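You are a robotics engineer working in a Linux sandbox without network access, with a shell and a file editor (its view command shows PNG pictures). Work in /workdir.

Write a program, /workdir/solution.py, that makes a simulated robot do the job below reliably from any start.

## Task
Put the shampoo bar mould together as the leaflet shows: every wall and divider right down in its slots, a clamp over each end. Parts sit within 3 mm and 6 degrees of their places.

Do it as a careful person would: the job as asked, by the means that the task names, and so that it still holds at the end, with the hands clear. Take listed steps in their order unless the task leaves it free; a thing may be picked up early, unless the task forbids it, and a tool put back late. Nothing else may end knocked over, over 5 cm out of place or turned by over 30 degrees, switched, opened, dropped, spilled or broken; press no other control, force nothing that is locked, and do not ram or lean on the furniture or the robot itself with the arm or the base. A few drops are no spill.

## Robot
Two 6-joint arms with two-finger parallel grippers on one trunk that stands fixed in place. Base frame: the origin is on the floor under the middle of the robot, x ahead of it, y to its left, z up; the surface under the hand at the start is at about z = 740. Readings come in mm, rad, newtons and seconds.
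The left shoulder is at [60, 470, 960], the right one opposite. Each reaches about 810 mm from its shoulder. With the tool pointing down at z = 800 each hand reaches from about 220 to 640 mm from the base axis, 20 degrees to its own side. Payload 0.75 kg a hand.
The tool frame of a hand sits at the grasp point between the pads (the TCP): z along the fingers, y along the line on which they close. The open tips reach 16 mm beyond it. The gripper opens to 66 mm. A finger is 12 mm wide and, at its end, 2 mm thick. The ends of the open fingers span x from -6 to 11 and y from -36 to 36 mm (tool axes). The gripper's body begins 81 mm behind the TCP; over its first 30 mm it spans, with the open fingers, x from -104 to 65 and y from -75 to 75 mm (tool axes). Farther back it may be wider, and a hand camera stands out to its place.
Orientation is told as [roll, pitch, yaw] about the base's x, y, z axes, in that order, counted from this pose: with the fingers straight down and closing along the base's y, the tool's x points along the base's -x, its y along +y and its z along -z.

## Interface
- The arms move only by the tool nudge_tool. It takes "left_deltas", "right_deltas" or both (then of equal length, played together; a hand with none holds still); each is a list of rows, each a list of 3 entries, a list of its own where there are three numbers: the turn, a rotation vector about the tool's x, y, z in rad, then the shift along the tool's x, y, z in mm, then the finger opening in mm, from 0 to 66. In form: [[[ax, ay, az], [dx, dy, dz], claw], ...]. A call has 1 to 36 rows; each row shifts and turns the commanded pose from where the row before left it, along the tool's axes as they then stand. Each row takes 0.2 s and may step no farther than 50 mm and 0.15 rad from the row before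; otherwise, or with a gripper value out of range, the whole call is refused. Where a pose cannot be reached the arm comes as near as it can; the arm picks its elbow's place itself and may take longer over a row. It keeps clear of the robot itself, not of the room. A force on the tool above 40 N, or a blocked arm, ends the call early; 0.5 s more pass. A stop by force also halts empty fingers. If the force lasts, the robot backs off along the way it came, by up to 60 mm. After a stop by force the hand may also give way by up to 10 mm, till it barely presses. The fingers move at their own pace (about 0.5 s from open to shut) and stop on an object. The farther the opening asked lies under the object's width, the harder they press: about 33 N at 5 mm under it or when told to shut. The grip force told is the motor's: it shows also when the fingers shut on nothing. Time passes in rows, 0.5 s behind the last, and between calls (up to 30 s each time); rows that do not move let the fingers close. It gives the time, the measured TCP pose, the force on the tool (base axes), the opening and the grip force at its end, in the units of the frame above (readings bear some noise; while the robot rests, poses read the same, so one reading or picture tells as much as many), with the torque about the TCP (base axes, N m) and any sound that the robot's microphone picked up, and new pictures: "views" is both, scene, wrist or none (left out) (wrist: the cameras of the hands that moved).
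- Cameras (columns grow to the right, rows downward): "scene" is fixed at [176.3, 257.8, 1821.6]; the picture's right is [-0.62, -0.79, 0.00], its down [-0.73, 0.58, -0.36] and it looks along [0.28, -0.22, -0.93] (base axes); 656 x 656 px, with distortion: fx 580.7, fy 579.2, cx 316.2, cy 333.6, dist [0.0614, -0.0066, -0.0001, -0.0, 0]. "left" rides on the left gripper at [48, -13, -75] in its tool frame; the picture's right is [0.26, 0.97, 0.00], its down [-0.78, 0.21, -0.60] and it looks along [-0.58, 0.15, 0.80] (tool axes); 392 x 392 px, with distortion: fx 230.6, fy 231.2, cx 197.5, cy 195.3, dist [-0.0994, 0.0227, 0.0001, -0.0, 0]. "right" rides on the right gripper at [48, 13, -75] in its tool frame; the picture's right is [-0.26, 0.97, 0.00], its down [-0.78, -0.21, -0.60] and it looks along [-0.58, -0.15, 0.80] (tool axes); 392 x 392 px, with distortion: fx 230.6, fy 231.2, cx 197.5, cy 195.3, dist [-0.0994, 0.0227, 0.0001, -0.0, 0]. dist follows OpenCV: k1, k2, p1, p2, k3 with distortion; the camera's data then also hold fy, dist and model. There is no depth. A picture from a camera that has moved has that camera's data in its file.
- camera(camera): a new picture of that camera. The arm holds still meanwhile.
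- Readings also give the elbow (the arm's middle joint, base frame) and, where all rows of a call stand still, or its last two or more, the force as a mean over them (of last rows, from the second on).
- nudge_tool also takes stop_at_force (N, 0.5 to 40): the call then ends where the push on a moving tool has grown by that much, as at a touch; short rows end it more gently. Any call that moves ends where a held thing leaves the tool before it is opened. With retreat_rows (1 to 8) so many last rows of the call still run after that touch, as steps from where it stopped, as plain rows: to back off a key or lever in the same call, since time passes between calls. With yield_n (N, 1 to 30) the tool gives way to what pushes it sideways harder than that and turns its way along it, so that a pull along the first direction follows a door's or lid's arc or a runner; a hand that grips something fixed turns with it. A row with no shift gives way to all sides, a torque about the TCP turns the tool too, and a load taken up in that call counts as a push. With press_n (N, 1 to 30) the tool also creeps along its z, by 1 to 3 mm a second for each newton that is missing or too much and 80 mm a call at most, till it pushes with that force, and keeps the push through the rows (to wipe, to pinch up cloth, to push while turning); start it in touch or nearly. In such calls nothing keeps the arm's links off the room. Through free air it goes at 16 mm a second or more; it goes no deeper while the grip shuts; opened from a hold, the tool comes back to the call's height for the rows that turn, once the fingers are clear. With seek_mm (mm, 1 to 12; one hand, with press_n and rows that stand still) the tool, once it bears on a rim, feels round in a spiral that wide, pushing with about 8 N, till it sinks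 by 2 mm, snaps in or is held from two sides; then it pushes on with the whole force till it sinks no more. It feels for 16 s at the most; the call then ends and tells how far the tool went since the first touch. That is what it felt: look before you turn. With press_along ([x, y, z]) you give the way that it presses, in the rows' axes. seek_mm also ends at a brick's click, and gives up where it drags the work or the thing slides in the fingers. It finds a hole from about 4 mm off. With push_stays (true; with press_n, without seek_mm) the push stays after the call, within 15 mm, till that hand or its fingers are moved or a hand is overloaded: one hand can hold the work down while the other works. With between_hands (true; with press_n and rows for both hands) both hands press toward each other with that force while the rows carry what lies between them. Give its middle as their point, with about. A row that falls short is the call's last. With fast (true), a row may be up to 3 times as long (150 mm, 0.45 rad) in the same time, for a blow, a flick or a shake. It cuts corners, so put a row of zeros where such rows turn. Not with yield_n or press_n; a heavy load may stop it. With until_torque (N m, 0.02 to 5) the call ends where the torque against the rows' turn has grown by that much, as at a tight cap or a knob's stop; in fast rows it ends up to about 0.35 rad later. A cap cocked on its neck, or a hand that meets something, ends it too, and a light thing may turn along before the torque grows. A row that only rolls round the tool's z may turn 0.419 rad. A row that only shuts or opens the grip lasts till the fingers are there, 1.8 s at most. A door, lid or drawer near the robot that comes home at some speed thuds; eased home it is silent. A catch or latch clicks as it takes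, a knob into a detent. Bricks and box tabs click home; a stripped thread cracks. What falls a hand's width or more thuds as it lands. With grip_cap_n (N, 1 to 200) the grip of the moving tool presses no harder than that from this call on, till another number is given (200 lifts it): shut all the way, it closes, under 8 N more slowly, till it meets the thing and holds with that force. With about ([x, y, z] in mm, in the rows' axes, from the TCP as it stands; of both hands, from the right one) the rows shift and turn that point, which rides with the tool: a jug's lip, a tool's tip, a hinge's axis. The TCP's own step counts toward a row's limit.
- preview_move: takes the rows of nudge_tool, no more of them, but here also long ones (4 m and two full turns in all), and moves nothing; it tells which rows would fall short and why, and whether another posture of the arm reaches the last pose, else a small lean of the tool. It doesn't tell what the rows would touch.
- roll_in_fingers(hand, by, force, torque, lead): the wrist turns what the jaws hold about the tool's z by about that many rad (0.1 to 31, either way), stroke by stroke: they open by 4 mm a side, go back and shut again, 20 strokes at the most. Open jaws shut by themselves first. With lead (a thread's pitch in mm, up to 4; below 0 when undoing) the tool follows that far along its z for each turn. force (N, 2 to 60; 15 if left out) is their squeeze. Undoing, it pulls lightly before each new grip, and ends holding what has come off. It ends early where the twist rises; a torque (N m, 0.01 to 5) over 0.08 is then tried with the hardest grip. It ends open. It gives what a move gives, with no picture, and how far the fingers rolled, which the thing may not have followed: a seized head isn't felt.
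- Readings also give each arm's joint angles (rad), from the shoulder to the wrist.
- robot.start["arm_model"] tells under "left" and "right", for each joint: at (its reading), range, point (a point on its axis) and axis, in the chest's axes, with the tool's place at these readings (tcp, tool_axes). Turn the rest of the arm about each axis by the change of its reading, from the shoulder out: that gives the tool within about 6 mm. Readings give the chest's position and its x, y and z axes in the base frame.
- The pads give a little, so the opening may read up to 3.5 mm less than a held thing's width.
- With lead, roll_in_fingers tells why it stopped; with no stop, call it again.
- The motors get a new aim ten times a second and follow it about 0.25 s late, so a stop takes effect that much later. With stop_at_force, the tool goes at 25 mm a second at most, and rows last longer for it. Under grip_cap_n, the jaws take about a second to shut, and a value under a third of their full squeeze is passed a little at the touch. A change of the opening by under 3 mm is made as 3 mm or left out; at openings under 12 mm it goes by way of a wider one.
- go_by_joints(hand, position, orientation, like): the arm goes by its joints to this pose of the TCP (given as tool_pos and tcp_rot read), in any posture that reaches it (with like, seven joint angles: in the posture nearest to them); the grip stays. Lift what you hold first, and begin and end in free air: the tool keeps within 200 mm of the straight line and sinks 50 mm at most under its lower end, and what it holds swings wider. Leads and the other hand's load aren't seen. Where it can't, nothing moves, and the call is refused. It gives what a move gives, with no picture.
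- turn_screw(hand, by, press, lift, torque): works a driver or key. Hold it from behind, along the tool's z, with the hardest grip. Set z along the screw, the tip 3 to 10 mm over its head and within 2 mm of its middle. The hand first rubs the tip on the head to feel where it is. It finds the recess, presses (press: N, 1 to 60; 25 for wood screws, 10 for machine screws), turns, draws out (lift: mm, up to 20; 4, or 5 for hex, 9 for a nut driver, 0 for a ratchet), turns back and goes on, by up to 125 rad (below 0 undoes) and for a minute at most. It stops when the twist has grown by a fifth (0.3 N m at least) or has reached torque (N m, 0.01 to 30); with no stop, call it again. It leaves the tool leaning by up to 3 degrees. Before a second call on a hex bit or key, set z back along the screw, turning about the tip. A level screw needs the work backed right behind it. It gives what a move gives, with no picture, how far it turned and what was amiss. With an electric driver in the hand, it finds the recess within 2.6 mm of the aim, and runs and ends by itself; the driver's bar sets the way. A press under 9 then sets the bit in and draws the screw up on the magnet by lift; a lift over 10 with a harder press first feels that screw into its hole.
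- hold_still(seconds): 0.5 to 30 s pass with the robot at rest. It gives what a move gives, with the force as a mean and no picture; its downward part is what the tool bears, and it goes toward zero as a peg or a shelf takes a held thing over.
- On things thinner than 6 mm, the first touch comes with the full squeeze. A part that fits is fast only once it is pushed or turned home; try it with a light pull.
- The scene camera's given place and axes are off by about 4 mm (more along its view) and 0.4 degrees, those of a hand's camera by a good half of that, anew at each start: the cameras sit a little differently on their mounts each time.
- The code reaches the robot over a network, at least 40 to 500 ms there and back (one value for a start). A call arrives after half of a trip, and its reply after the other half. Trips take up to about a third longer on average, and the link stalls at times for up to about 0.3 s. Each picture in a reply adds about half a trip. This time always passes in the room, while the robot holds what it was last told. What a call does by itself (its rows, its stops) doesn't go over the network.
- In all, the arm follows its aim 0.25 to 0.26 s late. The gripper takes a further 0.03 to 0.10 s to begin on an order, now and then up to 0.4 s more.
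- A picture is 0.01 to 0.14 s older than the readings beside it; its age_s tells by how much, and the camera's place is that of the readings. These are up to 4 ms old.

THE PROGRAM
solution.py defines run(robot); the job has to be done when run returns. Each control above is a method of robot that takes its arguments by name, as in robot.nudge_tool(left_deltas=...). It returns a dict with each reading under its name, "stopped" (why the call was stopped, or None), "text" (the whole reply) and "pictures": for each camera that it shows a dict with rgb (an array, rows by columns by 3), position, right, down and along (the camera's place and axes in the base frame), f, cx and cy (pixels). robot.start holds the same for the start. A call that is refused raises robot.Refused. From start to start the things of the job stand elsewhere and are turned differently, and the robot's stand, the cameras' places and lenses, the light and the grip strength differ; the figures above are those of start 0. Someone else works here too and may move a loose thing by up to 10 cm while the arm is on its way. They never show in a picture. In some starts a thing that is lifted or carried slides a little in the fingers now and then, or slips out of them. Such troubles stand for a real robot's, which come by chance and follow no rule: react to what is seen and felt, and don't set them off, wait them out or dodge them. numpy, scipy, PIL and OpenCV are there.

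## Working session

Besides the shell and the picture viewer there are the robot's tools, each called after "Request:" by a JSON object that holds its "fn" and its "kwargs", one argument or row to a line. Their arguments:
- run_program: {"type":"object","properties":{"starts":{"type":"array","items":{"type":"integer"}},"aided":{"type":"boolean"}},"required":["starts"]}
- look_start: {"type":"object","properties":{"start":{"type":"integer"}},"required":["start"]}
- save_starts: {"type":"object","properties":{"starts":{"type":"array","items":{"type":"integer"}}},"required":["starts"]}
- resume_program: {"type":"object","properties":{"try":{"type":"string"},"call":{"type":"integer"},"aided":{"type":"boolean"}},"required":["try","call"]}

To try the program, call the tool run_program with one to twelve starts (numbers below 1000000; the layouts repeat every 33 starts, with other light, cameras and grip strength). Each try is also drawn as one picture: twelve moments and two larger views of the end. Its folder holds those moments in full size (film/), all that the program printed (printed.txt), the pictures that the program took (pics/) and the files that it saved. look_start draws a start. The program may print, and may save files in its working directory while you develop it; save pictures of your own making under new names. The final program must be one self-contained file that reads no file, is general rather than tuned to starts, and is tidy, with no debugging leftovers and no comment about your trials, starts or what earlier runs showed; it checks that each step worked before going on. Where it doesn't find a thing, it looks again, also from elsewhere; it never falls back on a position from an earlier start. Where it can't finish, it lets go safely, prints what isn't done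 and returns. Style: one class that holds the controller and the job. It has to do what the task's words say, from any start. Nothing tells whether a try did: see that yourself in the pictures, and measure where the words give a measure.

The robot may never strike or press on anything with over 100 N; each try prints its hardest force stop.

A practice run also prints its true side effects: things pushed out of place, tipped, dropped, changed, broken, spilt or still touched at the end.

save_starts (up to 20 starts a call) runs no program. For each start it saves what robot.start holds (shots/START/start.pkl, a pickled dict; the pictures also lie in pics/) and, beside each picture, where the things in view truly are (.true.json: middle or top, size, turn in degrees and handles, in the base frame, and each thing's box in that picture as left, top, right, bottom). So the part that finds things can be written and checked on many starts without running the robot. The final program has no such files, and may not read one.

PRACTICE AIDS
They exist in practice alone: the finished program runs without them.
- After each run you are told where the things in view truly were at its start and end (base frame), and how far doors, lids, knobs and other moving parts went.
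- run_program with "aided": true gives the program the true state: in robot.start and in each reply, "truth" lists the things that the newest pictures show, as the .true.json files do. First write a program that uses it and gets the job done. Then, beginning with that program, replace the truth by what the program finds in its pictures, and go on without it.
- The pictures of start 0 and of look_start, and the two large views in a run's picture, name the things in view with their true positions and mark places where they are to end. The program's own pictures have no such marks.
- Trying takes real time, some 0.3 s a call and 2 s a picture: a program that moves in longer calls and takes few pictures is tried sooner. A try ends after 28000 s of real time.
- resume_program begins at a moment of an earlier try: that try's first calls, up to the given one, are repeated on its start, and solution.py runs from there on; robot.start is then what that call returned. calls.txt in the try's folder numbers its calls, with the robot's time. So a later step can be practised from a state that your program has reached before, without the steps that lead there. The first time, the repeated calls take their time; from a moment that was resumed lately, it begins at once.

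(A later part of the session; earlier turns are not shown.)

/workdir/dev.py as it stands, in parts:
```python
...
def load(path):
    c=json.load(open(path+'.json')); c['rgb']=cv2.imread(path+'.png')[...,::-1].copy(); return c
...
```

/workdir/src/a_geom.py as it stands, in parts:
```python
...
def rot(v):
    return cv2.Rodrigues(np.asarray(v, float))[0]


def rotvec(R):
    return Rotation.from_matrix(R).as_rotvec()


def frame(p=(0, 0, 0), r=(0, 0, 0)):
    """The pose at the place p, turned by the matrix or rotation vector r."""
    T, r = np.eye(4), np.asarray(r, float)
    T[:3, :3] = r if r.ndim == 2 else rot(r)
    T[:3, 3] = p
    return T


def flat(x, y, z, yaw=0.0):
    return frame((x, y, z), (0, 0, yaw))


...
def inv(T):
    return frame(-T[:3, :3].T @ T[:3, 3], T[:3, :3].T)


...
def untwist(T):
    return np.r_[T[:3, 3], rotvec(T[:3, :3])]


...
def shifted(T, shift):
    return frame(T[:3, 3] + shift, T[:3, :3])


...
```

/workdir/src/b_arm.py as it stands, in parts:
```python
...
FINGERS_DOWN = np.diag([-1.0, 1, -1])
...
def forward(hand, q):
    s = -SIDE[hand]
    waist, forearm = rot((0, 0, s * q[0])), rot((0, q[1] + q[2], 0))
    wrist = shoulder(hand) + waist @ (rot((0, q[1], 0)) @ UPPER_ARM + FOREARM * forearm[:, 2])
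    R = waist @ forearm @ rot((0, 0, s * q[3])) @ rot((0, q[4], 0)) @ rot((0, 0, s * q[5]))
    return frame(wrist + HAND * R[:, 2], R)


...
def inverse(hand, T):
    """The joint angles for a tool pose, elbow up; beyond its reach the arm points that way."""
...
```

```bash
cd /workdir; cut -c1-190 runs/008_start4/printed.txt | head -70; python -c "import matplotlib; print(matplotlib.__version__)"
```

```text
[1036.   535.6 1536.3  -54.9  823.6  195.6]
time_s: 1.8
left_tool_pos: [327.2, 31.2, 845.7]
left_tcp_rot: [0.0, -0.237, -0.869]
left_contact_force: [0.9, -1.7, 2.4]
left_ft_torque: [0.15, 0.12, 0.02]
left_width: 65.9
left_finger_force: 0.0
left_joint angles: [1.038, 0.541, 0.0, 1.538, -0.052, 0.829, 0.199]
left_elbow: [164.0, 293.1, 1186.0]
right_tool_pos: [419.6, -372.1, 1033.4]
right_tcp_rot: [-0.007, 0.012, 0.0]
right_contact_force: [2.4, 0.8, 1.5]
right_ft_torque: [-0.04, 0.19, -0.02]
right_width: 65.9
right_finger_force: 0.1
right_joint angles: [0.267, 0.056, 0.0, 1.592, -0.002, 1.51, 0.265]
right_elbow: [133.9, -449.9, 1256.0]
chest position: [-0.2, -0.2, 960.1]
chest axes: [[1.0, 0.0, 0.0], [0.0, 1.0, 0.0], [0.0, 0.0, 1.0]]
left gbj 1.8 c-m [-3.3 -6.1 -3.1 -0.8 -3.9 -6.6] m-q0 [3.3 6.1 3.1 0.8 3.9 6.6] r-m [-1.3 -0.7 -1.4  2.1  1.5 -3.2] None
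left hold 4.4 c-m [-3.  -7.1 -3.5 -1.1 -3.5 -6.2] m-q0 [3.  7.1 3.5 1.1 3.5 6.2] r-m [-1.   0.3  1.2  1.8 -0.1 -2.8] None
left k1 5.7 c-m [-1.7 -5.8 -8.1  2.   0.1 -3.7] m-q0 [ 2.7  8.8  6.1 -0.5  1.4  5.2] r-m [-0.7  0.6 -1.4  1.4  2.  -1.8] None
left k2 6.6 c-m [-0.7 -5.7 -8.4  3.   0.9 -1.9] m-q0 [ 2.7 11.7  4.4 -0.   2.1  4.9] r-m [-0.6 -1.3  0.2  0.9  1.2 -1.5] None
left k3 7.4 c-m [  0.3  -3.1 -10.6   4.6   2.9  -0.4] m-q0 [ 2.7 12.1  4.6 -0.1  1.6  4.9] r-m [-0.6  0.4  0.1  0.9  1.7 -1.5] None
left k4 8.2 c-m [  2.   -3.1 -12.7  -2.7   3.8   5.6] m-q0 [ 2.  15.1  4.7  8.7  2.2  0.4] r-m [ 0.   1.3 -0.1 -0.9  1.2 -1. ] None
left k5 9.0 c-m [  2.8  -0.3 -15.2  -1.1   5.9   6.9] m-q0 [ 2.2 15.3  5.2  8.6  1.6  0.6] r-m [-0.2  1.1 -0.5 -0.8  1.8 -1.2] None
left k6 10.1 c-m [  2.6  -3.8 -16.2  -0.4   4.   -0.3] m-q0 [ 3.4 21.8  4.2  9.4  5.   9.3] r-m [-1.4 -0.4  0.4  1.4  0.4 -2.9] None
left k7 10.9 c-m [  3.7  -2.6 -17.7   3.2   4.4  -0.2] m-q0 [ 3.3 23.6  3.7  7.3  6.1 10.7] r-m [-1.3 -0.2 -1.   0.5  1.3 -2.3] None
left k8 11.7 c-m [  4.1  -0.6 -21.4  -0.1   8.2   1.9] m-q0 [ 3.9 24.6  5.4 12.1  3.8 10.1] r-m [ 0.1 -0.1 -2.7 -1.2  3.6  0.3] None
left k9 12.5 c-m [  5.1   0.8 -21.9   0.9   8.    3.7] m-q0 [ 3.9 26.2  3.9 12.6  5.5  9.8] r-m [ 0.1  0.2 -1.3  0.3  1.9  0.6] None
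left k10 13.3 c-m [  6.   -4.5 -16.7  -3.1   4.3   2.8] m-q0 [ 4.  34.5 -3.3 18.1 10.7 12.2] r-m [-0.   0.9 -1.  -0.3  1.7 -1.8] None
left hold 16.9 c-m [  5.8  -5.5 -13.7  -3.1   2.3   2.7] m-q0 [ 4.2 35.5 -6.3 18.1 12.7 12.3] r-m [-0.2 -0.1 -1.  -0.3  1.7 -1.9] None
left k9 17.8 c-m [  4.9  -8.9 -10.6  -5.8  -1.7   4. ] m-q0 [ 4.1 35.9 -7.4 19.3 15.2  9.5] r-m [-0.1 -0.5  0.  -1.4  1.1 -1.1] None
left k8 18.6 c-m [  3.5 -11.8  -8.9  -1.1  -2.1  -3. ] m-q0 [ 4.5 35.8 -7.1 13.1 14.1 15. ] r-m [-0.5 -0.3 -0.2 -0.2  0.3  0.4] None
left k7 19.4 c-m [  1.5 -14.5  -8.    2.   -1.4  -7.5] m-q0 [ 5.5 35.5 -6.   8.5 11.9 18. ] r-m [-1.5  0.9 -1.3  1.3  2.5 -2.6] None
left k6 20.2 c-m [  1.  -17.4  -6.2  -1.3  -2.5  -1.4] m-q0 [ 5.  35.4 -5.8 10.3 11.5 10.4] r-m [-1.   1.  -1.5 -0.4  2.8  2. ] None
left k5 21.1 c-m [  0.  -20.2  -4.1  -2.8  -4.3  -2.9] m-q0 [ 5.  35.2 -5.9 10.3 11.8 10.4] r-m [-1.   0.2 -1.4 -0.5  2.6 -0. ] None
left k4 21.9 c-m [ -1.5 -23.7  -4.    3.3  -1.5  -5.2] m-q0 [ 5.5 35.7 -4.   2.7  7.5 11.2] r-m [-1.5 -0.3 -0.3  1.2  1.9 -2.8] None
left k3 22.7 c-m [ -2.1 -26.4  -2.6   0.9  -2.6  -2.8] m-q0 [ 5.1 35.4 -3.4  3.6  7.1  7.3] r-m [-1.1  0.  -0.9  0.3  0.3 -0.9] None
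left k2 23.5 c-m [ -2.8 -29.   -1.   -1.2  -4.   -1.7] m-q0 [ 4.8 35.  -3.   4.2  7.   4.7] r-m [-0.8  0.5 -1.4 -0.4  0.4 -1.3] None
left k1 24.3 c-m [ -3.9 -32.1   1.4  -2.2  -8.9  -3.5] m-q0 [ 4.9 35.1 -3.4  3.7 10.4  5. ] r-m [-0.8  0.3 -0.9  0.1 -0.  -1.6] None
left k0 25.1 c-m [ -0.4 -35.    1.9  -2.8  -4.    0.6] m-q0 [ 0.4 35.  -1.9  2.8  4.  -0.6] r-m [ 0.6  0.5 -0.4  1.1  1.3 -1. ] None
left k-1 26.0 c-m [ -0.8 -33.2  -0.4  -5.   -3.8  -0.7] m-q0 [-0.2 30.2  2.4  3.5  2.3 -0.8] r-m [ 1.3 -0.8 -0.7  0.3  1.  -0.9] None
left k-2 26.9 c-m [ -2.1 -32.6  -2.4   3.1  -1.3  -5.3] m-q0 [ 0.1 26.6  6.4 -6.1 -1.7  2.3] r-m [ 1.  -0.2 -1.7 -0.   2.1 -0.9] None
left k-3 27.7 c-m [ -2.9 -36.    0.6  -0.9  -5.1  -2.8] m-q0 [-0.1 27.   5.4 -3.6  0.6 -1.7] r-m [ 1.1 -0.5 -0.7 -0.5  1.8  0. ] None
left k-4 28.5 c-m [ -3.9 -35.2  -1.1  -0.8  -0.8  -5.5] m-q0 [-0.1 23.2  9.1 -5.2 -5.2 -0.5] r-m [-0.9  0.3  0.6  2.1  0.5 -3.2] None
left k-5 29.4 c-m [ -3.6 -35.2  -1.1  -3.3  -0.1  -5. ] m-q0 [-1.4 20.2 11.1 -4.2 -7.4 -2.5] r-m [ 0.4  1.3 -1.4  1.   2.8 -3.1] None
left k-6 30.3 c-m [ -3.5 -35.7   1.   -1.5  -2.6  -0.8] m-q0 [-2.5 17.7 11.  -7.5 -6.4 -8.2] r-m [-0.4 -0.2 -1.3 -0.7  1.8  0.6] None
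left hold 33.9 c-m [ -2.8 -33.5   0.2  -1.8  -3.8   0.1] m-q0 [-3.2 15.5 11.8 -7.2 -5.2 -9.1] r-m [ 0.2  1.  -0.2 -0.9  0.5  0.5] None
left k-5 34.7 c-m [ -1.8 -30.3  -1.8  -0.3  -2.6   1.6] m-q0 [-3.2 15.3 11.8 -7.2 -4.9 -9.1] r-m [ 0.2  1.1 -0.1 -0.9  0.3  0.5] None
left k-4 35.5 c-m [ -0.8 -26.9  -3.9   1.4  -0.4   3. ] m-q0 [-3.2 14.9 11.9 -7.4 -5.6 -9. ] r-m [ 0.2 -0.4 -0.2 -0.7  1.   0.4] None
left k-3 36.4 c-m [  0.6 -23.1  -7.3   1.9   3.9   1.6] m-q0 [-3.6 14.1 13.3 -6.4 -8.4 -6.1] r-m [ 0.6  0.4 -1.7 -1.7  1.7  0.5] None
left k-2 37.2 c-m [  1.7 -20.3  -8.6   0.4   3.2   4.4] m-q0 [-3.7 14.3 12.6 -3.4 -6.2 -7.4] r-m [ 0.8  0.2 -0.9 -0.7  1.6 -0.2] None
left k-1 38.0 c-m [  2.6 -17.4 -10.1   1.9   4.3   5.8] m-q0 [-3.6 14.4 12.1 -3.4 -5.8 -7.3] r-m [ 0.6  0.1 -0.4 -0.7  1.1 -0.3] None
left k0 38.8 c-m [  3.5 -14.3 -13.2  -0.6   2.3   6. ] m-q0 [-3.5 14.3 13.2  0.6 -2.3 -6. ] r-m [ 0.5  0.1 -1.5 -1.7  2.6 -1.6] None
left k1 39.6 c-m [  4.4 -11.4 -14.7   0.9   3.3   7.4] m-q0 [-3.4 14.4 12.7  0.6 -1.8 -5.9] r-m [ 0.4  0.1 -1.  -1.7  2.2 -1.7] None
left k2 40.5 c-m [  3.9  -8.6 -14.    2.2   0.3  -1. ] m-q0 [-1.9 14.6 10.   0.8  2.7  4. ] r-m [ 1.  -0.2 -0.3  0.   0.7 -0.6] None
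left k3 41.3 c-m [  2.5  -6.2 -13.8   4.3   0.1  -2.3] m-q0 [ 0.5 15.2  7.8  0.2  4.4  6.8] r-m [ 0.5 -0.7  1.9  0.7 -1.1 -1.4] None
left k4 42.1 c-m [  1.8  -3.3 -15.9   5.3   1.9  -3. ] m-q0 [ 2.2 15.3  7.9  0.7  4.1  9. ] r-m [-0.2 -0.9  0.8  0.2 -0.7 -0.7] None
left k5 42.9 c-m [  2.2  -7.1 -11.7   0.6  -3.3  -1.9] m-q0 [ 2.8 22.1  1.7  6.9 10.8  9.4] r-m [-0.8  1.3  0.  -1.  -0.4 -1. ] None
left k6 43.8 c-m [  2.9  -4.4 -13.5   2.2  -1.6  -0.8] m-q0 [ 3.1 22.4  1.5  6.8 10.6  9.8] r-m [-1.1  1.1  0.1  1.1 -0.3 -1.4] None
left k7 44.6 c-m [  4.   -3.7 -15.    3.2  -0.4   1.1] m-q0 [ 3.  24.7  1.   7.3 10.9  9.4] r-m [-1.  -0.2  0.7  0.6 -0.5 -1. ] None
left k8 45.4 c-m [  4.9  -3.6 -16.8   0.6   2.5   4.2] m-q0 [ 3.1 27.6  0.8 11.4  9.5  7.8] r-m [ 0.9  0.9  0.9 -0.5  0.8  0.5] None
left hold 49.0 c-m [  3.6  -4.9 -14.4   1.    1.3   2.7] m-q0 [ 4.4 28.9 -1.6 11.  10.7  9.3] r-m [-0.4 -0.4  1.3 -0.2 -0.3 -0.9] None
left k8.2 49.8 c-m [  3.8  -4.3 -14.8   1.3   1.6   3. ] m-q0 [ 4.4 28.9 -1.6 11.  10.7  9.3] r-m [-0.4 -0.4  1.3 -0.2 -0.3 -0.9] None
left k8.4 50.6 c-m [  3.9  -3.9 -14.7   1.6   1.7   3.2] m-q0 [ 4.5 29.1 -2.1 11.  10.9  9.4] r-m [-0.5 -0.7  1.7 -0.2 -0.5 -1. ] None
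left k8.6 51.5 c-m [  4.   -4.1 -14.9   1.9   2.6   3.3] m-q0 [ 4.6 29.9 -2.3 11.  10.3  9.6] r-m [-0.6 -0.5 -0.1 -0.1  0.  -1.2] None
left k8.8 52.3 c-m [  4.   -3.8 -14.9   2.3   2.7   3.5] m-q0 [ 4.8 30.2 -2.7 10.9 10.5  9.7] r-m [-0.7 -0.7  0.4 -0.1 -0.2 -1.3] None
left k9.0 53.1 c-m [  3.7  -3.9 -16.6   2.8   5.    3. ] m-q0 [ 5.3 30.9 -1.4 10.7  8.5 10.5] r-m [-1.3 -1.5 -1.   0.2  1.9 -2.1] NoneTraceback (most recent call last):
  File "<string>", line 1, in <module>
    import matplotlib; print(matplotlib.__version__)
    ^^^^^^^^^^^^^^^^^
ModuleNotFoundError: No module named 'matplotlib'
```

```bash
cd /workdir; python - <<'E'
import pickle,numpy as np
np.set_printoptions(precision=1,suppress=True,linewidth=200,floatmode='fixed',sign=' ')
L=pickle.load(open('runs/008_start4/log.pkl','rb'))
q0=L[0][2]
f=lambda v:' '.join('%5.1f'%x for x in v)
for h,tag,qc,qm,qr,t,F in L:
    print('%6s'%tag,'| c',f((qc-q0)*1e3),'| r',f((qr-L[0][4])*1e3),'| m',f((qm-L[0][3])*1e3),F)
E
```

```text
   gbj | c   0.0   0.0   0.0   0.0   0.0   0.0 | r   0.0   0.0   0.0   0.0   0.0   0.0 | m   0.0   0.0   0.0   0.0   0.0   0.0 [0.9, -1.7, 2.4]
  hold | c   0.0   0.0   0.0   0.0   0.0   0.0 | r   0.0   2.0   3.0   0.0  -2.0   0.0 | m  -0.3   1.0   0.4   0.3  -0.4  -0.4 [0.0, -0.9, 2.3]
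    k1 | c   1.0   3.0  -2.0   1.5   1.5   1.5 | r   0.0   4.0   3.0  -2.0  -2.0   0.0 | m  -0.6   2.7   3.1  -1.3  -2.5  -1.5 [-3.0, 5.0, 1.5]
    k2 | c   2.0   6.0  -4.0   3.0   3.0   3.0 | r   0.0   5.0   3.0  -2.0  -2.0   0.0 | m  -0.7   5.6   1.4  -0.8  -1.8  -1.8 [-2.2, 3.8, 1.8]
    k3 | c   3.0   9.0  -6.0   4.5   4.5   4.5 | r   0.0   7.0   3.0  -2.0  -2.0   0.0 | m  -0.7   5.9   1.6  -0.9  -2.3  -1.7 [-0.9, 1.6, 2.5]
    k4 | c   4.0  12.0  -8.0   6.0   6.0   6.0 | r   0.0  11.0   3.0   5.0  -2.0  -4.0 | m  -1.3   9.0   1.7   7.9  -1.7  -6.3 [-3.0, 4.1, 1.6]
    k5 | c   5.0  15.0 -10.0   7.5   7.5   7.5 | r   0.0  11.0   3.0   5.0  -2.0  -4.0 | m  -1.2   9.2   2.1   7.9  -2.3  -6.0 [-1.7, 2.7, 2.4]
    k6 | c   6.0  18.0 -12.0   9.0   9.0   9.0 | r   0.0  16.0   3.0   8.0   0.0   3.0 | m   0.1  15.7   1.2   8.7   1.1   2.7 [-4.8, 8.6, 0.4]
    k7 | c   7.0  21.0 -14.0  10.5  10.5  10.5 | r   0.0  18.0   1.0   5.0   2.0   5.0 | m  -0.0  17.5   0.6   6.5   2.2   4.1 [-3.9, 6.8, 2.2]
    k8 | c   8.0  24.0 -16.0  12.0  12.0  12.0 | r   2.0  19.0   1.0   8.0   2.0   7.0 | m   0.6  18.4   2.3  11.3  -0.1   3.5 [-3.7, 6.5, 3.0]
    k9 | c   9.0  27.0 -18.0  13.5  13.5  13.5 | r   2.0  21.0   1.0  10.0   2.0   7.0 | m   0.6  20.1   0.9  11.8   1.6   3.2 [-2.3, 5.4, 1.7]
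   k10 | c  10.0  30.0 -20.0  15.0  15.0  15.0 | r   2.0  30.0  -6.0  15.0   7.0   7.0 | m   0.7  28.4  -6.4  17.3   6.8   5.5 [-5.8, 9.9, 0.7]
  hold | c  10.0  30.0 -20.0  15.0  15.0  15.0 | r   2.0  30.0  -9.0  15.0   9.0   7.0 | m   0.9  29.4  -9.4  17.3   8.8   5.6 [-5.2, 8.2, 0.1]
    k9 | c   9.0  27.0 -18.0  13.5  13.5  13.5 | r   2.0  30.0  -9.0  15.0  11.0   5.0 | m   0.8  29.8 -10.4  18.5  11.3   2.8 [-4.4, 7.3, 0.4]
    k8 | c   8.0  24.0 -16.0  12.0  12.0  12.0 | r   2.0  30.0  -9.0  10.0   9.0  12.0 | m   1.2  29.6 -10.2  12.3  10.2   8.4 [0.0, -0.6, 0.9]
    k7 | c   7.0  21.0 -14.0  10.5  10.5  10.5 | r   2.0  31.0  -9.0   7.0   9.0  12.0 | m   2.2  29.4  -9.1   7.7   8.0  11.4 [0.2, -0.6, -0.1]
    k6 | c   6.0  18.0 -12.0   9.0   9.0   9.0 | r   2.0  31.0  -9.0   7.0   9.0   9.0 | m   1.7  29.3  -8.9   9.5   7.6   3.8 [0.1, -1.0, -0.3]
    k5 | c   5.0  15.0 -10.0   7.5   7.5   7.5 | r   2.0  30.0  -9.0   7.0   9.0   7.0 | m   1.7  29.1  -9.0   9.5   7.9   3.8 [0.2, -0.2, -0.9]
    k4 | c   4.0  12.0  -8.0   6.0   6.0   6.0 | r   2.0  30.0  -6.0   1.0   4.0   5.0 | m   2.2  29.6  -7.1   1.9   3.6   4.6 [5.2, -8.6, -1.0]
    k3 | c   3.0   9.0  -6.0   4.5   4.5   4.5 | r   2.0  30.0  -6.0   1.0   2.0   3.0 | m   1.8  29.3  -6.5   2.8   3.2   0.7 [3.5, -6.9, -2.3]
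    k2 | c   2.0   6.0  -4.0   3.0   3.0   3.0 | r   2.0  30.0  -6.0   1.0   2.0   0.0 | m   1.5  28.8  -6.0   3.4   3.1  -2.0 [4.3, -7.9, -3.9]
    k1 | c   1.0   3.0  -2.0   1.5   1.5   1.5 | r   2.0  30.0  -6.0   1.0   5.0   0.0 | m   1.5  29.0  -6.5   2.9   6.5  -1.6 [0.9, -3.5, -4.2]
    k0 | c   0.0   0.0   0.0  -0.0   0.0   0.0 | r  -1.0  30.0  -4.0   1.0   0.0  -5.0 | m  -2.9  28.8  -4.9   2.0   0.2  -7.2 [6.8, -11.7, -2.9]
   k-1 | c  -1.0  -3.0   2.0  -1.5  -1.5  -1.5 | r  -1.0  24.0   0.0   1.0  -2.0  -5.0 | m  -3.6  24.1  -0.7   2.7  -1.5  -7.4 [7.6, -12.3, -3.6]
   k-2 | c  -2.0  -6.0   4.0  -3.0  -3.0  -3.0 | r  -1.0  21.0   3.0  -9.0  -5.0  -2.0 | m  -3.3  20.5   3.3  -6.9  -5.6  -4.4 [6.9, -11.0, -4.0]
   k-3 | c  -3.0  -9.0   6.0  -4.5  -4.5  -4.5 | r  -1.0  21.0   3.0  -7.0  -3.0  -5.0 | m  -3.4  20.8   2.3  -4.4  -3.3  -8.3 [3.0, -6.1, -6.2]
   k-4 | c  -4.0 -12.0   8.0  -6.0  -6.0  -6.0 | r  -3.0  18.0   8.0  -6.0 -10.0  -7.0 | m  -3.4  17.0   6.0  -6.0  -9.1  -7.1 [6.2, -11.8, -2.8]
   k-5 | c  -5.0 -15.0  10.0  -7.5  -7.5  -7.5 | r  -3.0  16.0   8.0  -6.0 -10.0  -9.0 | m  -4.7  14.0   8.1  -5.0 -11.3  -9.1 [5.0, -8.7, -4.8]
   k-6 | c  -6.0 -18.0  12.0  -9.0  -9.0  -9.0 | r  -5.0  12.0   8.0 -11.0 -10.0 -11.0 | m  -5.9  11.5   7.9  -8.3 -10.3 -14.9 [5.8, -11.3, -4.2]
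  hold | c  -6.0 -18.0  12.0  -9.0  -9.0  -9.0 | r  -5.0  11.0  10.0 -11.0 -10.0 -12.0 | m  -6.5   9.3   8.8  -8.0  -9.0 -15.7 [4.9, -7.9, -3.5]
   k-5 | c  -5.0 -15.0  10.0  -7.5  -7.5  -7.5 | r  -5.0  11.0  10.0 -11.0 -10.0 -12.0 | m  -6.5   9.2   8.7  -8.0  -8.8 -15.7 [4.9, -8.6, -3.2]
   k-4 | c  -4.0 -12.0   8.0  -6.0  -6.0  -6.0 | r  -5.0   9.0  10.0 -11.0 -10.0 -12.0 | m  -6.5   8.7   8.9  -8.2  -9.5 -15.6 [6.0, -8.7, -1.7]
   k-3 | c  -3.0  -9.0   6.0  -4.5  -4.5  -4.5 | r  -5.0   9.0  10.0 -11.0 -12.0  -9.0 | m  -6.9   7.9  10.3  -7.2 -12.3 -12.8 [1.3, -2.4, -1.8]
   k-2 | c  -2.0  -6.0   4.0  -3.0  -3.0  -3.0 | r  -5.0   9.0  10.0  -7.0 -10.0 -11.0 | m  -7.1   8.1   9.5  -4.2 -10.1 -14.0 [1.0, -0.2, -0.6]
   k-1 | c  -1.0  -3.0   2.0  -1.5  -1.5  -1.5 | r  -5.0   9.0  10.0  -7.0 -10.0 -11.0 | m  -6.9   8.2   9.0  -4.2  -9.6 -13.9 [0.4, -0.8, -0.2]
    k0 | c   0.0   0.0   0.0  -0.0   0.0   0.0 | r  -5.0   9.0  10.0  -4.0  -5.0 -11.0 | m  -6.8   8.2  10.1  -0.2  -6.2 -12.6 [-1.7, 4.3, -1.9]
    k1 | c   1.0   3.0  -2.0   1.5   1.5   1.5 | r  -5.0   9.0  10.0  -4.0  -5.0 -11.0 | m  -6.7   8.2   9.6  -0.2  -5.7 -12.5 [-1.1, 3.1, -0.7]
    k2 | c   2.0   6.0  -4.0   3.0   3.0   3.0 | r  -3.0   9.0   8.0  -2.0  -2.0   0.0 | m  -5.3   8.5   6.9   0.0  -1.2  -2.6 [-4.8, 8.4, 0.2]
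    k3 | c   3.0   9.0  -6.0   4.5   4.5   4.5 | r  -1.0   9.0   8.0  -2.0  -2.0   2.0 | m  -2.8   9.0   4.7  -0.6   0.5   0.1 [-3.8, 7.5, 0.8]
    k4 | c   4.0  12.0  -8.0   6.0   6.0   6.0 | r   0.0   9.0   7.0  -2.0  -2.0   5.0 | m  -1.1   9.2   4.8  -0.1   0.2   2.4 [-4.4, 7.0, 1.9]
    k5 | c   5.0  15.0 -10.0   7.5   7.5   7.5 | r   0.0  18.0   0.0   3.0   5.0   5.0 | m  -0.5  16.0  -1.4   6.1   6.9   2.8 [-4.9, 10.0, 0.3]
    k6 | c   6.0  18.0 -12.0   9.0   9.0   9.0 | r   0.0  18.0   0.0   5.0   5.0   5.0 | m  -0.2  16.3  -1.5   6.0   6.7   3.1 [-4.3, 7.1, 1.6]
    k7 | c   7.0  21.0 -14.0  10.5  10.5  10.5 | r   0.0  19.0   0.0   5.0   5.0   5.0 | m  -0.3  18.5  -2.1   6.5   7.0   2.8 [-3.8, 6.1, 2.3]
    k8 | c   8.0  24.0 -16.0  12.0  12.0  12.0 | r   2.0  23.0   0.0   8.0   5.0   5.0 | m  -0.2  21.4  -2.3  10.6   5.7   1.2 [-3.2, 6.4, 2.9]
  hold | c   8.0  24.0 -16.0  12.0  12.0  12.0 | r   2.0  23.0  -2.0   8.0   5.0   5.0 | m   1.1  22.7  -4.7  10.3   6.8   2.7 [-2.8, 5.3, 1.9]
  k8.2 | c   8.2  24.6 -16.4  12.3  12.3  12.3 | r   2.0  23.0  -2.0   8.0   5.0   5.0 | m   1.1  22.7  -4.7  10.3   6.8   2.7 [-2.8, 4.9, 2.1]
  k8.4 | c   8.4  25.2 -16.8  12.6  12.6  12.6 | r   2.0  23.0  -2.0   8.0   5.0   5.0 | m   1.2  23.0  -5.1  10.2   7.0   2.8 [-2.5, 4.3, 2.7]
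  k8.6 | c   8.6  25.8 -17.2  12.9  12.9  12.9 | r   2.0  24.0  -4.0   8.0   5.0   5.0 | m   1.3  23.8  -5.3  10.2   6.4   3.0 [-3.3, 4.6, 3.2]
  k8.8 | c   8.8  26.4 -17.6  13.2  13.2  13.2 | r   2.0  24.0  -4.0   8.0   5.0   5.0 | m   1.4  24.0  -5.8  10.2   6.7   3.1 [-2.9, 5.3, 2.7]
  k9.0 | c   9.0  27.0 -18.0  13.5  13.5  13.5 | r   2.0  24.0  -4.0   8.0   5.0   5.0 | m   2.0  24.8  -4.4   9.9   4.6   3.8 [-2.7, 4.6, 3.2]
  k9.2 | c   9.2  27.6 -18.4  13.8  13.8  13.8 | r   4.0  26.0  -4.0   8.0   5.0   5.0 | m   2.1  25.0  -4.9   9.9   4.8   3.9 [-2.7, 4.8, 1.2]
  k9.4 | c   9.4  28.2 -18.8  14.1  14.1  14.1 | r   4.0  26.0  -4.0   8.0   5.0   5.0 | m   2.2  25.6  -5.2   9.9   4.5   4.1 [-3.5, 5.2, 3.0]
  k9.6 | c   9.6  28.8 -19.2  14.4  14.4  14.4 | r   4.0  28.0  -4.0  12.0   5.0   7.0 | m   1.7  26.8  -5.8  15.3   5.1   1.9 [-4.0, 6.9, 2.0]
dither | c   0.0   0.0   0.0  -0.0   0.0   0.0 | r  -1.0  14.0  12.0   0.0  -9.0  -4.0 | m  -2.6  14.2   9.8  -0.8  -7.7  -3.1 [-2.3, 2.9, -1.6]
dither | c   0.5   1.5  -1.0   0.7   0.8   0.8 | r  -5.0  19.0   3.0   1.0  -5.0  -4.0 | m  -6.1  18.8   2.3   1.3  -6.2  -3.0 [2.2, -2.0, -1.1]
dither | c   1.0   3.0  -2.0   1.5   1.5   1.5 | r   0.0  16.0   5.0  -4.0   2.0   2.0 | m  -1.8  14.7   2.6  -1.2   2.2  -2.2 [-4.3, 6.2, -0.7]
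```

```bash
cd /workdir; cat src/a_geom.py src/b_arm.py > solution.py; cat >> solution.py <<'E'
import pickle
def run(robot):
    np.set_printoptions(precision=1,suppress=True,linewidth=200)
    log=[]
    cmd={}
    def meas(r,h):
        return frame(r[h+'_tool_pos'],Rotation.from_euler('xyz',r[h+'_tcp_rot']).as_matrix()@FINGERS_DOWN)
    def rep(r,h,tag):
        qr=np.array(r[h+'_joint angles'])[[0,1,3,4,5,6]]
        log.append((h,tag,cmd[h],meas(r,h),qr,r['time_s'],r[h+'_contact_force'],r[h+'_ft_torque']))
    def send(h,Ts):
        rows=[]
        for T in Ts:
            d=untwist(inv(cmd[h])@T);cmd[h]=T
            rows.append([list(d[3:]),list(d[:3]),66])
        rows+=[[[0,0,0],[0,0,0],66]]*3
        return robot.nudge_tool(**{h+'_deltas':rows})
    h='left'
    T=flat(330,30,850,np.radians(-50))@frame(r=(0,-0.25,0))@frame(r=FINGERS_DOWN)
    q0=inverse(h,T)
    r=robot.go_by_joints(hand=h,position=list(T[:3,3]),orientation=list(Rotation.from_matrix(T[:3,:3]@FINGERS_DOWN).as_euler('xyz')),like=list(np.insert(q0,2,0)))
    cmd[h]=T;rep(r,h,'gbj')
    print(robot.preview_move(left_deltas=[[[0,0,0],[0,0,5],66]]))
    for k in list(range(0,13))+list(range(12,-1,-2)):
        rep(send(h,[shifted(T,[0,0,-0.4*k])]),h,'z%.1f'%(-.4*k))
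    for k in list(range(0,11))+list(range(10,-1,-2)):
        rep(send(h,[T@frame(r=(0,0,0.001*k))]),h,'rz%d'%k)
    for k in range(0,25):
        rep(send(h,[shifted(T,[0,0,-2*k])]),h,'z%.1f'%(-2*k))
    pickle.dump(log,open('log.pkl','wb'))
E
```

```text
(no output)
```

Request:
{"fn": "run_program", "kwargs": {
  "starts": [4],
  "aided": true
}}

```text
start 4: the program ran to its end; ended at 90 s after 64 calls; force stops 0; side effects: none; picture: runs/009_start4/film.png
truly, at the start (base frame, mm): mould base middle [528.0, -18.0, 752.0], turned -89.0 degrees; mould side middle [514.0, 278.0, 780.0], turned -90.0 degrees; mould end middle [655.0, -263.0, 774.0], turned -90.0 degrees; mould clamp middle [370.0, -357.0, 763.0], turned -61.0 degrees; mould side middle [579.0, 278.0, 780.0], turned -90.0 degrees; mould end middle [655.0, -407.0, 774.0], turned -90.0 degrees; mould clamp middle [367.0, 263.0, 763.0], turned 66.0 degrees; long divider middle [649.0, 278.0, 774.0], turned -90.0 degrees; short divider middle [520.0, -263.0, 780.0], turned -90.0 degrees; short divider middle [520.0, -407.0, 780.0], turned -90.0 degrees; short divider middle [585.0, -263.0, 780.0], turned -90.0 degrees; short divider middle [585.0, -407.0, 780.0], turned -90.0 degrees; parts board middle [555.0, -335.0, 759.0], turned -90.0 degrees; teal t-shirt middle [556.0, -618.0, 776.0], its own corners (two of the hem, then the upper outer ends) [[569.0, -700.0, 746.0], [552.0, -631.0, 745.0], [660.0, -571.0, 745.0], [481.0, -675.0, 745.0]], the middle of its top edge [581.0, -540.0, 750.0], 19% lying open; laundry tub middle [565.0, -626.0, 782.0], turned -90.0 degrees
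truly, at the end (base frame, mm): mould base middle [528.0, -18.0, 752.0], turned -89.0 degrees; mould side middle [514.0, 278.0, 780.0], turned -90.0 degrees; mould end middle [655.0, -263.0, 774.0], turned -90.0 degrees; mould clamp middle [370.0, -357.0, 763.0], turned -61.0 degrees; mould side middle [579.0, 278.0, 780.0], turned -90.0 degrees; mould end middle [655.0, -407.0, 774.0], turned -90.0 degrees; mould clamp middle [367.0, 263.0, 763.0], turned 66.0 degrees; long divider middle [649.0, 278.0, 774.0], turned -90.0 degrees; short divider middle [520.0, -263.0, 780.0], turned -90.0 degrees; short divider middle [520.0, -407.0, 780.0], turned -90.0 degrees; short divider middle [585.0, -263.0, 780.0], turned -90.0 degrees; short divider middle [585.0, -407.0, 780.0], turned -90.0 degrees; parts board middle [555.0, -335.0, 759.0], turned -90.0 degrees; parts board middle [549.0, 278.0, 759.0], turned -90.0 degrees; teal t-shirt middle [556.0, -618.0, 776.0], its own corners (two of the hem, then the upper outer ends) [[569.0, -700.0, 746.0], [552.0, -631.0, 745.0], [660.0, -571.0, 745.0], [481.0, -675.0, 745.0]], the middle of its top edge [581.0, -540.0, 750.0], 19% lying open; laundry tub middle [565.0, -626.0, 782.0], turned -90.0 degrees
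e': 'mould base', 'centre': [528.0, -18.0, 752.0], 'size': [270.0, 156.0, 24.0], 'yaw': -89.0, 'tilt': 0, 'foot_top_z': [740.0, 764.0]}, {'name': 'mould side', 'centre': [514.0, 278.0, 780.0], 'size': [240.0, 12.0, 62.0], 'yaw': -90.0, 'tilt': 0, 'foot_top_z': [749.0, 811.0]}, {'name': 'mould end', 'centre': [655.0, -263.0, 774.0], 'size': [108.0, 10.0, 50.0], 'yaw': -90.0, 'tilt': 0, 'foot_top_z': [749.0, 799.0]}, {'name': 'mould clamp', 'centre': [370.0, -357.0, 763.0], 'size': [134.0, 14.0, 46.0], 'yaw': -61.0, 'tilt': 0, 'foot_top_z': [740.0, 786.0]}, {'name': 'mould side', 'centre': [579.0, 278.0, 780.0], 'size': [240.0, 12.0, 62.0], 'yaw': -90.0, 'tilt': 0, 'foot_top_z': [749.0, 811.0]}, {'name': 'mould end', 'centre': [655.0, -407.0, 774.0], 'size': [108.0, 10.0, 50.0], 'yaw': -90.0, 'tilt': 0, 'foot_top_z': [749.0, 799.0]}, {'name': 'mould clamp', 'centre': [367.0, 263.0, 763.0], 'size': [134.0, 14.0, 46.0], 'yaw': 66.0, 'tilt': 0, 'foot_top_z': [740.0, 786.0]}, {'name': 'long divider', 'centre': [649.0, 278.0, 774.0], 'size': [209.0, 4.0, 50.0], 'yaw': -90.0, 'tilt': 0, 'foot_top_z': [749.0, 799.0]}, {'name': 'short divider', 'centre': [520.0, -263.0, 780.0], 'size': [109.0, 4.0, 62.0], 'yaw': -90.0, 'tilt': 0, 'foot_top_z': [749.0, 811.0]}, {'name': 'short divider', 'centre': [520.0, -407.0, 780.0], 'size': [109.0, 4.0, 62.0], 'yaw': -90.0, 'tilt': 0, 'foot_top_z': [749.0, 811.0]}, {'name': 'short divider', 'centre': [585.0, -263.0, 780.0], 'size': [109.0, 4.0, 62.0], 'yaw': -90.0, 'tilt': 0, 'foot_top_z': [749.0, 811.0]}, {'name': 'short divider', 'centre': [585.0, -407.0, 780.0], 'size': [109.0, 4.0, 62.0], 'yaw': -90.0, 'tilt': 0, 'foot_top_z': [749.0, 811.0]}, {'name': 'parts board', 'centre': [555.0, -335.0, 759.0], 'size': [285.0, 265.0, 38.0], 'yaw': -90.0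, 'tilt': 0, 'foot_top_z': [740.0, 778.0]}, {'name': 'parts board', 'centre': [549.0, 278.0, 759.0], 'size': [285.0, 265.0, 38.0], 'yaw': -90.0, 'tilt': 0, 'foot_top_z': [740.0, 778.0]}, {'name': 'teal t-shirt', 'centre': [556.0, -618.0, 776.0], 'corners': [[459.0, -693.0, 748.0], [583.0, -709.0, 757.0], [671.0, -565.0, 750.0], [502.0, -558.0, 802.0]], 'top_z': 848.0, 'own_corners': [[569.0, -700.0, 746.0], [552.0, -631.0, 745.0], [660.0, -571.0, 745.0], [481.0, -675.0, 745.0]], 'lies_open': 0.19, 'neck': [581.0, -540.0, 750.0]}, {'name': 'laundry tub', 'centre': [565.0, -626.0, 782.0], 'size': [200.0, 320.0, 85.0], 'yaw': -90.0, 'tilt': 0, 'foot_top_z': [740.0, 825.0]}], 'pictures': {}}
```

```bash
cd /workdir; cat src/a_geom.py src/b_arm.py > core.py; cat > an3.py <<'E'
import pickle,sys,glob
from core import *
L=pickle.load(open(sorted(glob.glob('runs/*/log.pkl'))[-1],'rb'))
f=lambda v:' '.join('%5.1f'%x for x in v)
T0=L[0][2];q0=inverse('left',T0)
A=rot((0,0,np.radians(-50)))
def jac(h,q):
    T=forward(h,q);J=[]
    for i in range(6):
        d=np.zeros(6);d[i]=1e-6;U=forward(h,q+d)
        J.append(np.r_[(U[:3,3]-T[:3,3])*1e3,rotvec(U[:3,:3]@T[:3,:3].T)*1e6])
    return np.array(J)
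for h,tag,C,M,qr,t,F,Q in L:
    qm=inverse(h,M);qc=inverse(h,C)
    tau=-jac(h,qm)@np.r_[F,Q]
    print('%6s'%tag,'|dp',f((M[:3,3]-C[:3,3])@A),'|dr',f(rotvec(M[:3,:3]@C[:3,:3].T)@A*1e3),'|c-r',f((qc-qr)*1e3),'|tau',f(tau*[10,10,10,100,100,100]))
E
python an3.py
```

```text
   gbj |dp  -2.7  -1.4  -4.3 |dr  -0.0  13.0   3.7 |c-r  -2.0  -5.4  -1.7  -2.9  -5.4  -3.4 |tau  -0.4  12.6  12.0  -2.2  29.4  -1.8
 z-0.0 |dp  -2.7  -1.4  -4.7 |dr  -0.0  14.0   3.7 |c-r  -2.0  -7.4  -2.7  -2.9  -3.4  -3.4 |tau  -2.4  15.5  16.9  -6.0  49.5  -2.9
 z-0.4 |dp  -2.9  -1.2  -4.6 |dr  -0.0  14.0   3.7 |c-r  -2.0  -6.8  -4.3  -2.9  -4.4  -3.3 |tau  -1.7   8.5   2.9  -8.5 -21.1  -3.5
 z-0.8 |dp  -2.6  -1.2  -4.4 |dr  -2.0  13.0   3.2 |c-r  -2.0  -6.2  -3.9  -3.0  -4.4  -3.2 |tau  -4.9  17.9  15.0 -14.6  27.1  -0.8
 z-1.2 |dp  -2.9  -1.1  -4.4 |dr  -2.0  13.0   3.2 |c-r  -2.0  -5.5  -3.6  -3.0  -3.4  -3.2 |tau  -4.1  15.7  10.0 -11.9  -1.1  -1.9
 z-1.6 |dp  -3.0  -1.0  -4.3 |dr  -0.0  14.0   3.7 |c-r  -2.0  -4.9  -5.2  -3.1  -4.4  -3.1 |tau   1.9  15.2  10.7   8.0   9.0   0.9
 z-2.0 |dp  -3.6  -0.7  -4.0 |dr  -0.0  14.0   3.7 |c-r  -2.0  -6.2  -4.8  -3.1  -5.4  -3.0 |tau   0.7   8.8   7.2   2.8   7.3  -1.0
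 z-2.4 |dp  -3.2  -0.7  -3.8 |dr  -2.0  13.0   3.2 |c-r  -2.0  -5.6  -4.5  -3.2  -2.4  -2.9 |tau  -0.1  15.4  10.9   1.8   7.4   0.1
 z-2.8 |dp  -3.4  -0.7  -3.7 |dr  -2.0  13.0   3.2 |c-r  -2.0  -4.9  -6.1  -3.2  -3.5  -2.9 |tau   4.0  12.5   5.9  12.2 -17.5  -3.1
 z-3.2 |dp  -3.1  -0.6  -3.9 |dr  -2.0  13.0   3.2 |c-r  -1.0  -4.2  -5.7  -3.3  -4.5  -2.8 |tau  -5.5  14.3   6.3 -13.6 -18.5  -1.3
 z-3.6 |dp  -3.2  -0.5  -3.8 |dr  -2.0  13.0   3.2 |c-r  -1.0  -3.6  -5.4  -3.3  -4.5  -2.7 |tau  -3.7  11.5   3.5 -11.6 -30.8  -1.9
 z-4.0 |dp  -3.1  -0.8  -4.4 |dr  -2.0  13.0   3.2 |c-r  -1.0  -5.9  -5.0  -3.4  -3.5  -2.6 |tau  -1.6  14.1   3.6  -3.4 -29.5  -1.7
 z-4.4 |dp  -3.2  -0.5  -4.8 |dr  -2.0  14.0   3.2 |c-r  -1.0  -5.3  -4.7  -3.4  -2.5  -2.5 |tau  -1.8  14.1   4.0  -6.1 -27.9   0.8
 z-4.8 |dp  -3.3  -0.5  -4.6 |dr  -0.0  14.0   3.7 |c-r  -1.0  -4.6  -5.3  -3.5  -3.5  -2.5 |tau  -1.9   9.1   0.0  -8.0 -42.3  -0.8
 z-4.8 |dp  -3.4  -0.4  -4.9 |dr  -0.0  14.0   3.7 |c-r  -1.0  -6.6  -5.3  -3.5  -3.5  -2.5 |tau  -1.5  13.5   3.6  -5.3 -29.3  -1.5
 z-4.0 |dp  -3.4  -0.5  -5.9 |dr  -0.0  14.0   3.7 |c-r  -1.0  -7.9  -6.0  -3.4  -1.5  -2.6 |tau   1.3   6.6  -5.9   4.6 -55.3   1.0
 z-3.2 |dp  -3.5  -0.4  -6.8 |dr  -0.0  14.0   3.7 |c-r  -1.0  -9.2  -6.7  -3.3   0.5  -2.8 |tau  -1.9   6.1   2.0  -9.7   0.0  -2.3
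 z-2.4 |dp  -3.6  -0.4  -7.8 |dr  -0.0  16.0   3.7 |c-r  -1.0 -10.6  -7.5  -3.2   2.6  -2.9 |tau  -2.0   3.9   3.8  -7.1  26.9  -0.5
 z-1.6 |dp  -4.3  -0.3  -8.5 |dr  -0.0  18.0   3.7 |c-r  -1.0 -11.9  -8.2  -3.1   0.6  -3.1 |tau   4.2  -2.4 -12.5   5.8 -57.8  -5.1
 z-0.8 |dp  -4.7  -0.1  -9.3 |dr  -0.0  21.0   3.7 |c-r  -1.0 -13.2  -7.9  -3.0  -0.4  -3.2 |tau   4.2 -10.4 -22.1   5.4 -99.8  -3.9
 z-0.0 |dp  -4.8  -0.1 -10.1 |dr   1.9  21.0   4.1 |c-r  -1.0 -14.4  -8.7  -2.9  -0.4  -1.4 |tau  -1.6 -10.0 -18.9 -12.3 -77.5  -4.4
   rz0 |dp  -4.7  -0.1  -9.9 |dr   1.9  21.0   4.1 |c-r  -1.0 -14.4  -8.7  -2.9  -0.4  -1.4 |tau  -1.2  -5.2 -10.0  -7.1 -35.9  -2.0
   rz1 |dp  -4.6  -0.0  -9.8 |dr   1.7  21.0   5.1 |c-r  -1.0 -14.4  -8.7  -2.9  -0.4  -2.4 |tau  -3.4  -6.0 -12.3 -12.6 -48.3  -0.2
   rz2 |dp  -4.5  -0.0  -9.7 |dr   1.4  21.0   6.1 |c-r  -1.0 -14.4  -6.7  -2.9  -0.4  -3.4 |tau  -2.9 -10.1 -10.9 -10.6 -27.4  -1.6
   rz3 |dp  -5.1   0.2 -10.0 |dr   3.2  26.0   0.5 |c-r  -1.0 -14.4  -6.7  -2.9  -7.4   2.6 |tau  -0.7  -9.3 -26.1 -11.3 -128.5  -3.7
   rz4 |dp  -4.8   0.1  -9.8 |dr   3.0  26.0   1.5 |c-r  -1.0 -14.4  -4.7  -2.9  -7.4   1.6 |tau   3.1  -6.9 -22.6   2.2 -114.0  -4.7
   rz5 |dp  -4.6   0.1  -9.7 |dr   2.8  26.0   2.5 |c-r  -1.0 -16.4  -4.7  -2.9  -7.4   0.6 |tau  -1.5  -3.7 -20.5 -17.4 -112.5  -7.1
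   rz6 |dp  -4.6   0.2  -9.6 |dr   2.5  26.0   1.4 |c-r  -1.0 -16.4  -4.7  -2.9  -7.4  -0.4 |tau   4.6  -4.4  -8.9   6.4 -36.0  -4.2
   rz7 |dp  -4.5   0.2  -9.6 |dr   2.3  26.0   2.4 |c-r  -1.0 -16.4  -4.7  -2.9  -7.4  -1.4 |tau  -0.3  -4.5  -8.2  -6.6 -29.1  -4.0
   rz8 |dp  -4.4   0.2  -9.5 |dr   2.1  26.0   3.4 |c-r  -1.0 -16.4  -2.7  -2.9  -7.4  -2.4 |tau   0.6  -1.4  -7.5   0.6 -34.8   0.2
   rz9 |dp  -4.4   0.3  -9.5 |dr   1.8  26.0   4.4 |c-r  -1.0 -16.4  -2.7  -2.9  -7.4  -3.4 |tau   3.2   4.5  -6.5   6.0 -56.5  -3.0
  rz10 |dp  -4.0   0.8  -9.3 |dr   4.6  22.9   1.0 |c-r  -1.0 -16.4  -2.7   1.1  -5.4   0.6 |tau  -0.1   3.7   6.4 -10.0  10.3  -7.8
  rz10 |dp  -4.0   0.8  -9.4 |dr   4.6  22.9   1.0 |c-r  -1.0 -16.4  -4.7   1.1  -5.4   0.6 |tau   2.9  10.6  11.0   2.2  23.2  -5.8
   rz8 |dp  -4.1   0.8  -9.5 |dr   5.0  22.9  -0.9 |c-r  -1.0 -16.4  -4.7   1.1  -3.4   2.6 |tau   3.3   4.3  11.3   4.0  53.8  -3.0
   rz6 |dp  -4.3   0.8  -9.5 |dr   5.5  23.0  -2.9 |c-r  -1.0 -16.4  -4.7   1.1  -3.4   4.6 |tau  -0.4   4.5   9.1  -5.0  40.4  -3.4
   rz4 |dp  -3.7   0.7  -9.6 |dr   4.0  20.0  -0.3 |c-r  -1.0 -16.4  -6.7   1.1  -0.4  -0.4 |tau  -2.6  10.3  22.0  -0.9  98.6   0.0
   rz2 |dp  -3.9   0.8  -9.7 |dr   4.4  20.0  -2.2 |c-r  -1.0 -16.4  -6.7   1.1  -0.4   1.6 |tau  -0.4  10.2  22.4  10.7 102.8   5.1
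   rz0 |dp  -4.0   0.8  -9.8 |dr   4.9  20.0  -4.1 |c-r  -1.0 -14.4  -6.7   1.1  -0.4   3.6 |tau  -3.1   0.6  13.0   1.3  67.3   6.2
  z0.0 |dp  -4.2   0.6  -9.8 |dr   4.9  21.0  -4.1 |c-r  -1.0 -14.4  -8.7   1.1   1.6   3.6 |tau   2.5   4.6  14.1  17.1  65.1   3.5
 z-2.0 |dp  -3.5   0.5  -8.0 |dr   2.9  16.0  -2.6 |c-r  -1.0 -11.2  -6.8   0.9  -0.4   4.0 |tau  -1.6   6.1   9.0  -0.5  22.9   2.4
 z-4.0 |dp  -3.2   0.5  -6.2 |dr   2.9  14.0  -2.6 |c-r  -1.0  -7.9  -6.0   0.6  -1.5   2.4 |tau   3.6  10.9  17.3  10.2  65.6  -3.8
 z-6.0 |dp  -2.9   0.4  -4.8 |dr   2.9  11.0  -2.6 |c-r  -1.0  -4.6  -6.3   0.4  -1.5   2.8 |tau  -2.7  11.9  15.0  -4.6  46.0   1.8
 z-8.0 |dp  -3.1   0.3  -4.2 |dr   2.0   9.0  -2.8 |c-r  -1.0  -3.3  -9.6   0.1   2.4   3.2 |tau   2.3  18.2  15.2   7.6  27.9  -1.1
z-10.0 |dp  -3.1   0.3  -3.8 |dr   2.0  11.0  -1.9 |c-r  -1.0  -3.0  -9.9  -0.2   0.4   2.5 |tau   3.5  14.6   8.3   7.3  -6.7  -1.8
z-12.0 |dp  -2.7   0.0  -4.2 |dr   1.9   9.0  -0.8 |c-r  -1.0  -3.6  -8.3  -0.5   1.4   2.9 |tau  -2.8  13.7   8.2  -8.3  -4.3  -2.7
z-14.0 |dp  -2.8   0.3  -4.3 |dr   1.9   9.0  -0.8 |c-r  -1.0  -5.2  -6.7  -0.7  -0.5   3.3 |tau  -2.2  14.4   7.2  -6.1 -14.5  -0.2
z-16.0 |dp  -2.5   0.1  -4.3 |dr   1.9   9.0  -0.8 |c-r  -1.0  -4.7  -5.2  -1.0  -0.5   3.7 |tau  -5.6  12.5   5.5 -15.8 -15.7   0.4
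z-18.0 |dp  -2.6   0.2  -3.5 |dr   0.0   8.0  -3.3 |c-r  -1.0  -1.3  -8.7  -1.3   1.6   4.1 |tau  -0.9  23.4  18.0  -4.5  32.1  -3.6
z-20.0 |dp  -3.1   0.3  -4.0 |dr   1.9  11.0  -0.9 |c-r  -1.0  -2.8  -7.2  -1.6  -1.4   2.5 |tau   2.7  15.2   6.1   2.8 -24.3  -3.6
z-22.0 |dp  -2.7   0.4  -3.7 |dr   1.9   9.0  -0.8 |c-r  -1.0  -3.3  -5.8  -1.9  -1.3   2.9 |tau   4.3  20.3  14.9   6.5  20.0  -5.8
z-24.0 |dp  -2.5  -0.0  -3.5 |dr   1.9   9.0  -0.8 |c-r  -1.0  -2.7  -4.5  -2.2  -0.2   3.4 |tau   4.3  16.4   8.9   4.2  -8.5  -6.8
z-26.0 |dp  -2.9   0.2  -3.0 |dr   1.9   9.0  -0.8 |c-r  -1.0  -3.1  -5.2  -2.5  -4.0   3.8 |tau   1.1  14.4   9.4   0.7   3.1  -4.0
z-28.0 |dp  -2.8  -0.0  -3.3 |dr   0.0   7.0  -1.3 |c-r  -1.0  -2.5  -7.9  -0.8   2.1   4.2 |tau   7.6  18.4  12.8  14.5  11.7  -5.1
z-30.0 |dp  -2.8   0.3  -3.3 |dr   0.0   9.0  -1.3 |c-r  -1.0  -0.9  -7.7  -1.1   0.3   4.6 |tau   0.8  17.5  14.9   0.9  27.4  -3.2
z-32.0 |dp  -3.3   0.3  -3.9 |dr   1.9  11.0  -0.9 |c-r  -1.0  -2.3  -8.6  -1.4  -0.5   3.0 |tau  -0.2  14.6   7.6  -3.0 -11.5  -2.3
z-34.0 |dp  -3.2   0.2  -2.9 |dr   1.9  11.0  -0.9 |c-r  -1.0  -0.6  -7.4  -1.7  -2.3   3.4 |tau   2.5  18.6  10.5   4.1  -3.6  -1.0
z-36.0 |dp  -3.6   0.3  -2.3 |dr   0.0   7.0  -2.3 |c-r  -1.0   1.1 -10.3  -2.0  -0.1   3.9 |tau   0.6  22.9  18.5  -2.6  39.0  -6.5
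z-38.0 |dp  -3.7   0.4  -3.6 |dr   1.9  11.0  -0.9 |c-r  -1.0  -2.2 -10.3  -2.3   0.2   4.3 |tau   1.0  13.5   6.3  -5.2 -14.3  -6.8
z-40.0 |dp  -3.2   0.1  -3.2 |dr   0.0   9.0  -1.3 |c-r  -1.0  -1.4  -9.3  -1.7   1.4   4.7 |tau  -5.4  15.2   9.8 -17.1   2.8  -2.7
z-42.0 |dp  -3.3   0.4  -3.9 |dr   2.0  11.0  -2.9 |c-r  -1.0  -1.6  -8.4  -2.0  -0.3   5.2 |tau   3.2  16.3   9.4  -1.2  -3.7  -7.4
z-44.0 |dp  -3.3   0.3  -3.8 |dr   2.0   9.0  -2.8 |c-r  -1.0  -2.8  -9.5  -2.3   0.0   5.6 |tau   3.3  18.4  12.2   7.3  10.1  -0.9
z-46.0 |dp  -3.5   0.3  -3.9 |dr   2.0  11.0  -2.9 |c-r  -1.0  -3.0  -8.6  -2.7  -0.6   4.0 |tau  -1.5  14.7   8.0  -5.9  -9.5  -2.2
z-48.0 |dp  -3.4   0.6  -3.1 |dr   2.0  11.0  -1.9 |c-r  -1.0  -2.1  -7.8  -1.0  -2.3   3.5 |tau   2.7  19.3  11.2   1.4   3.2  -5.8
```

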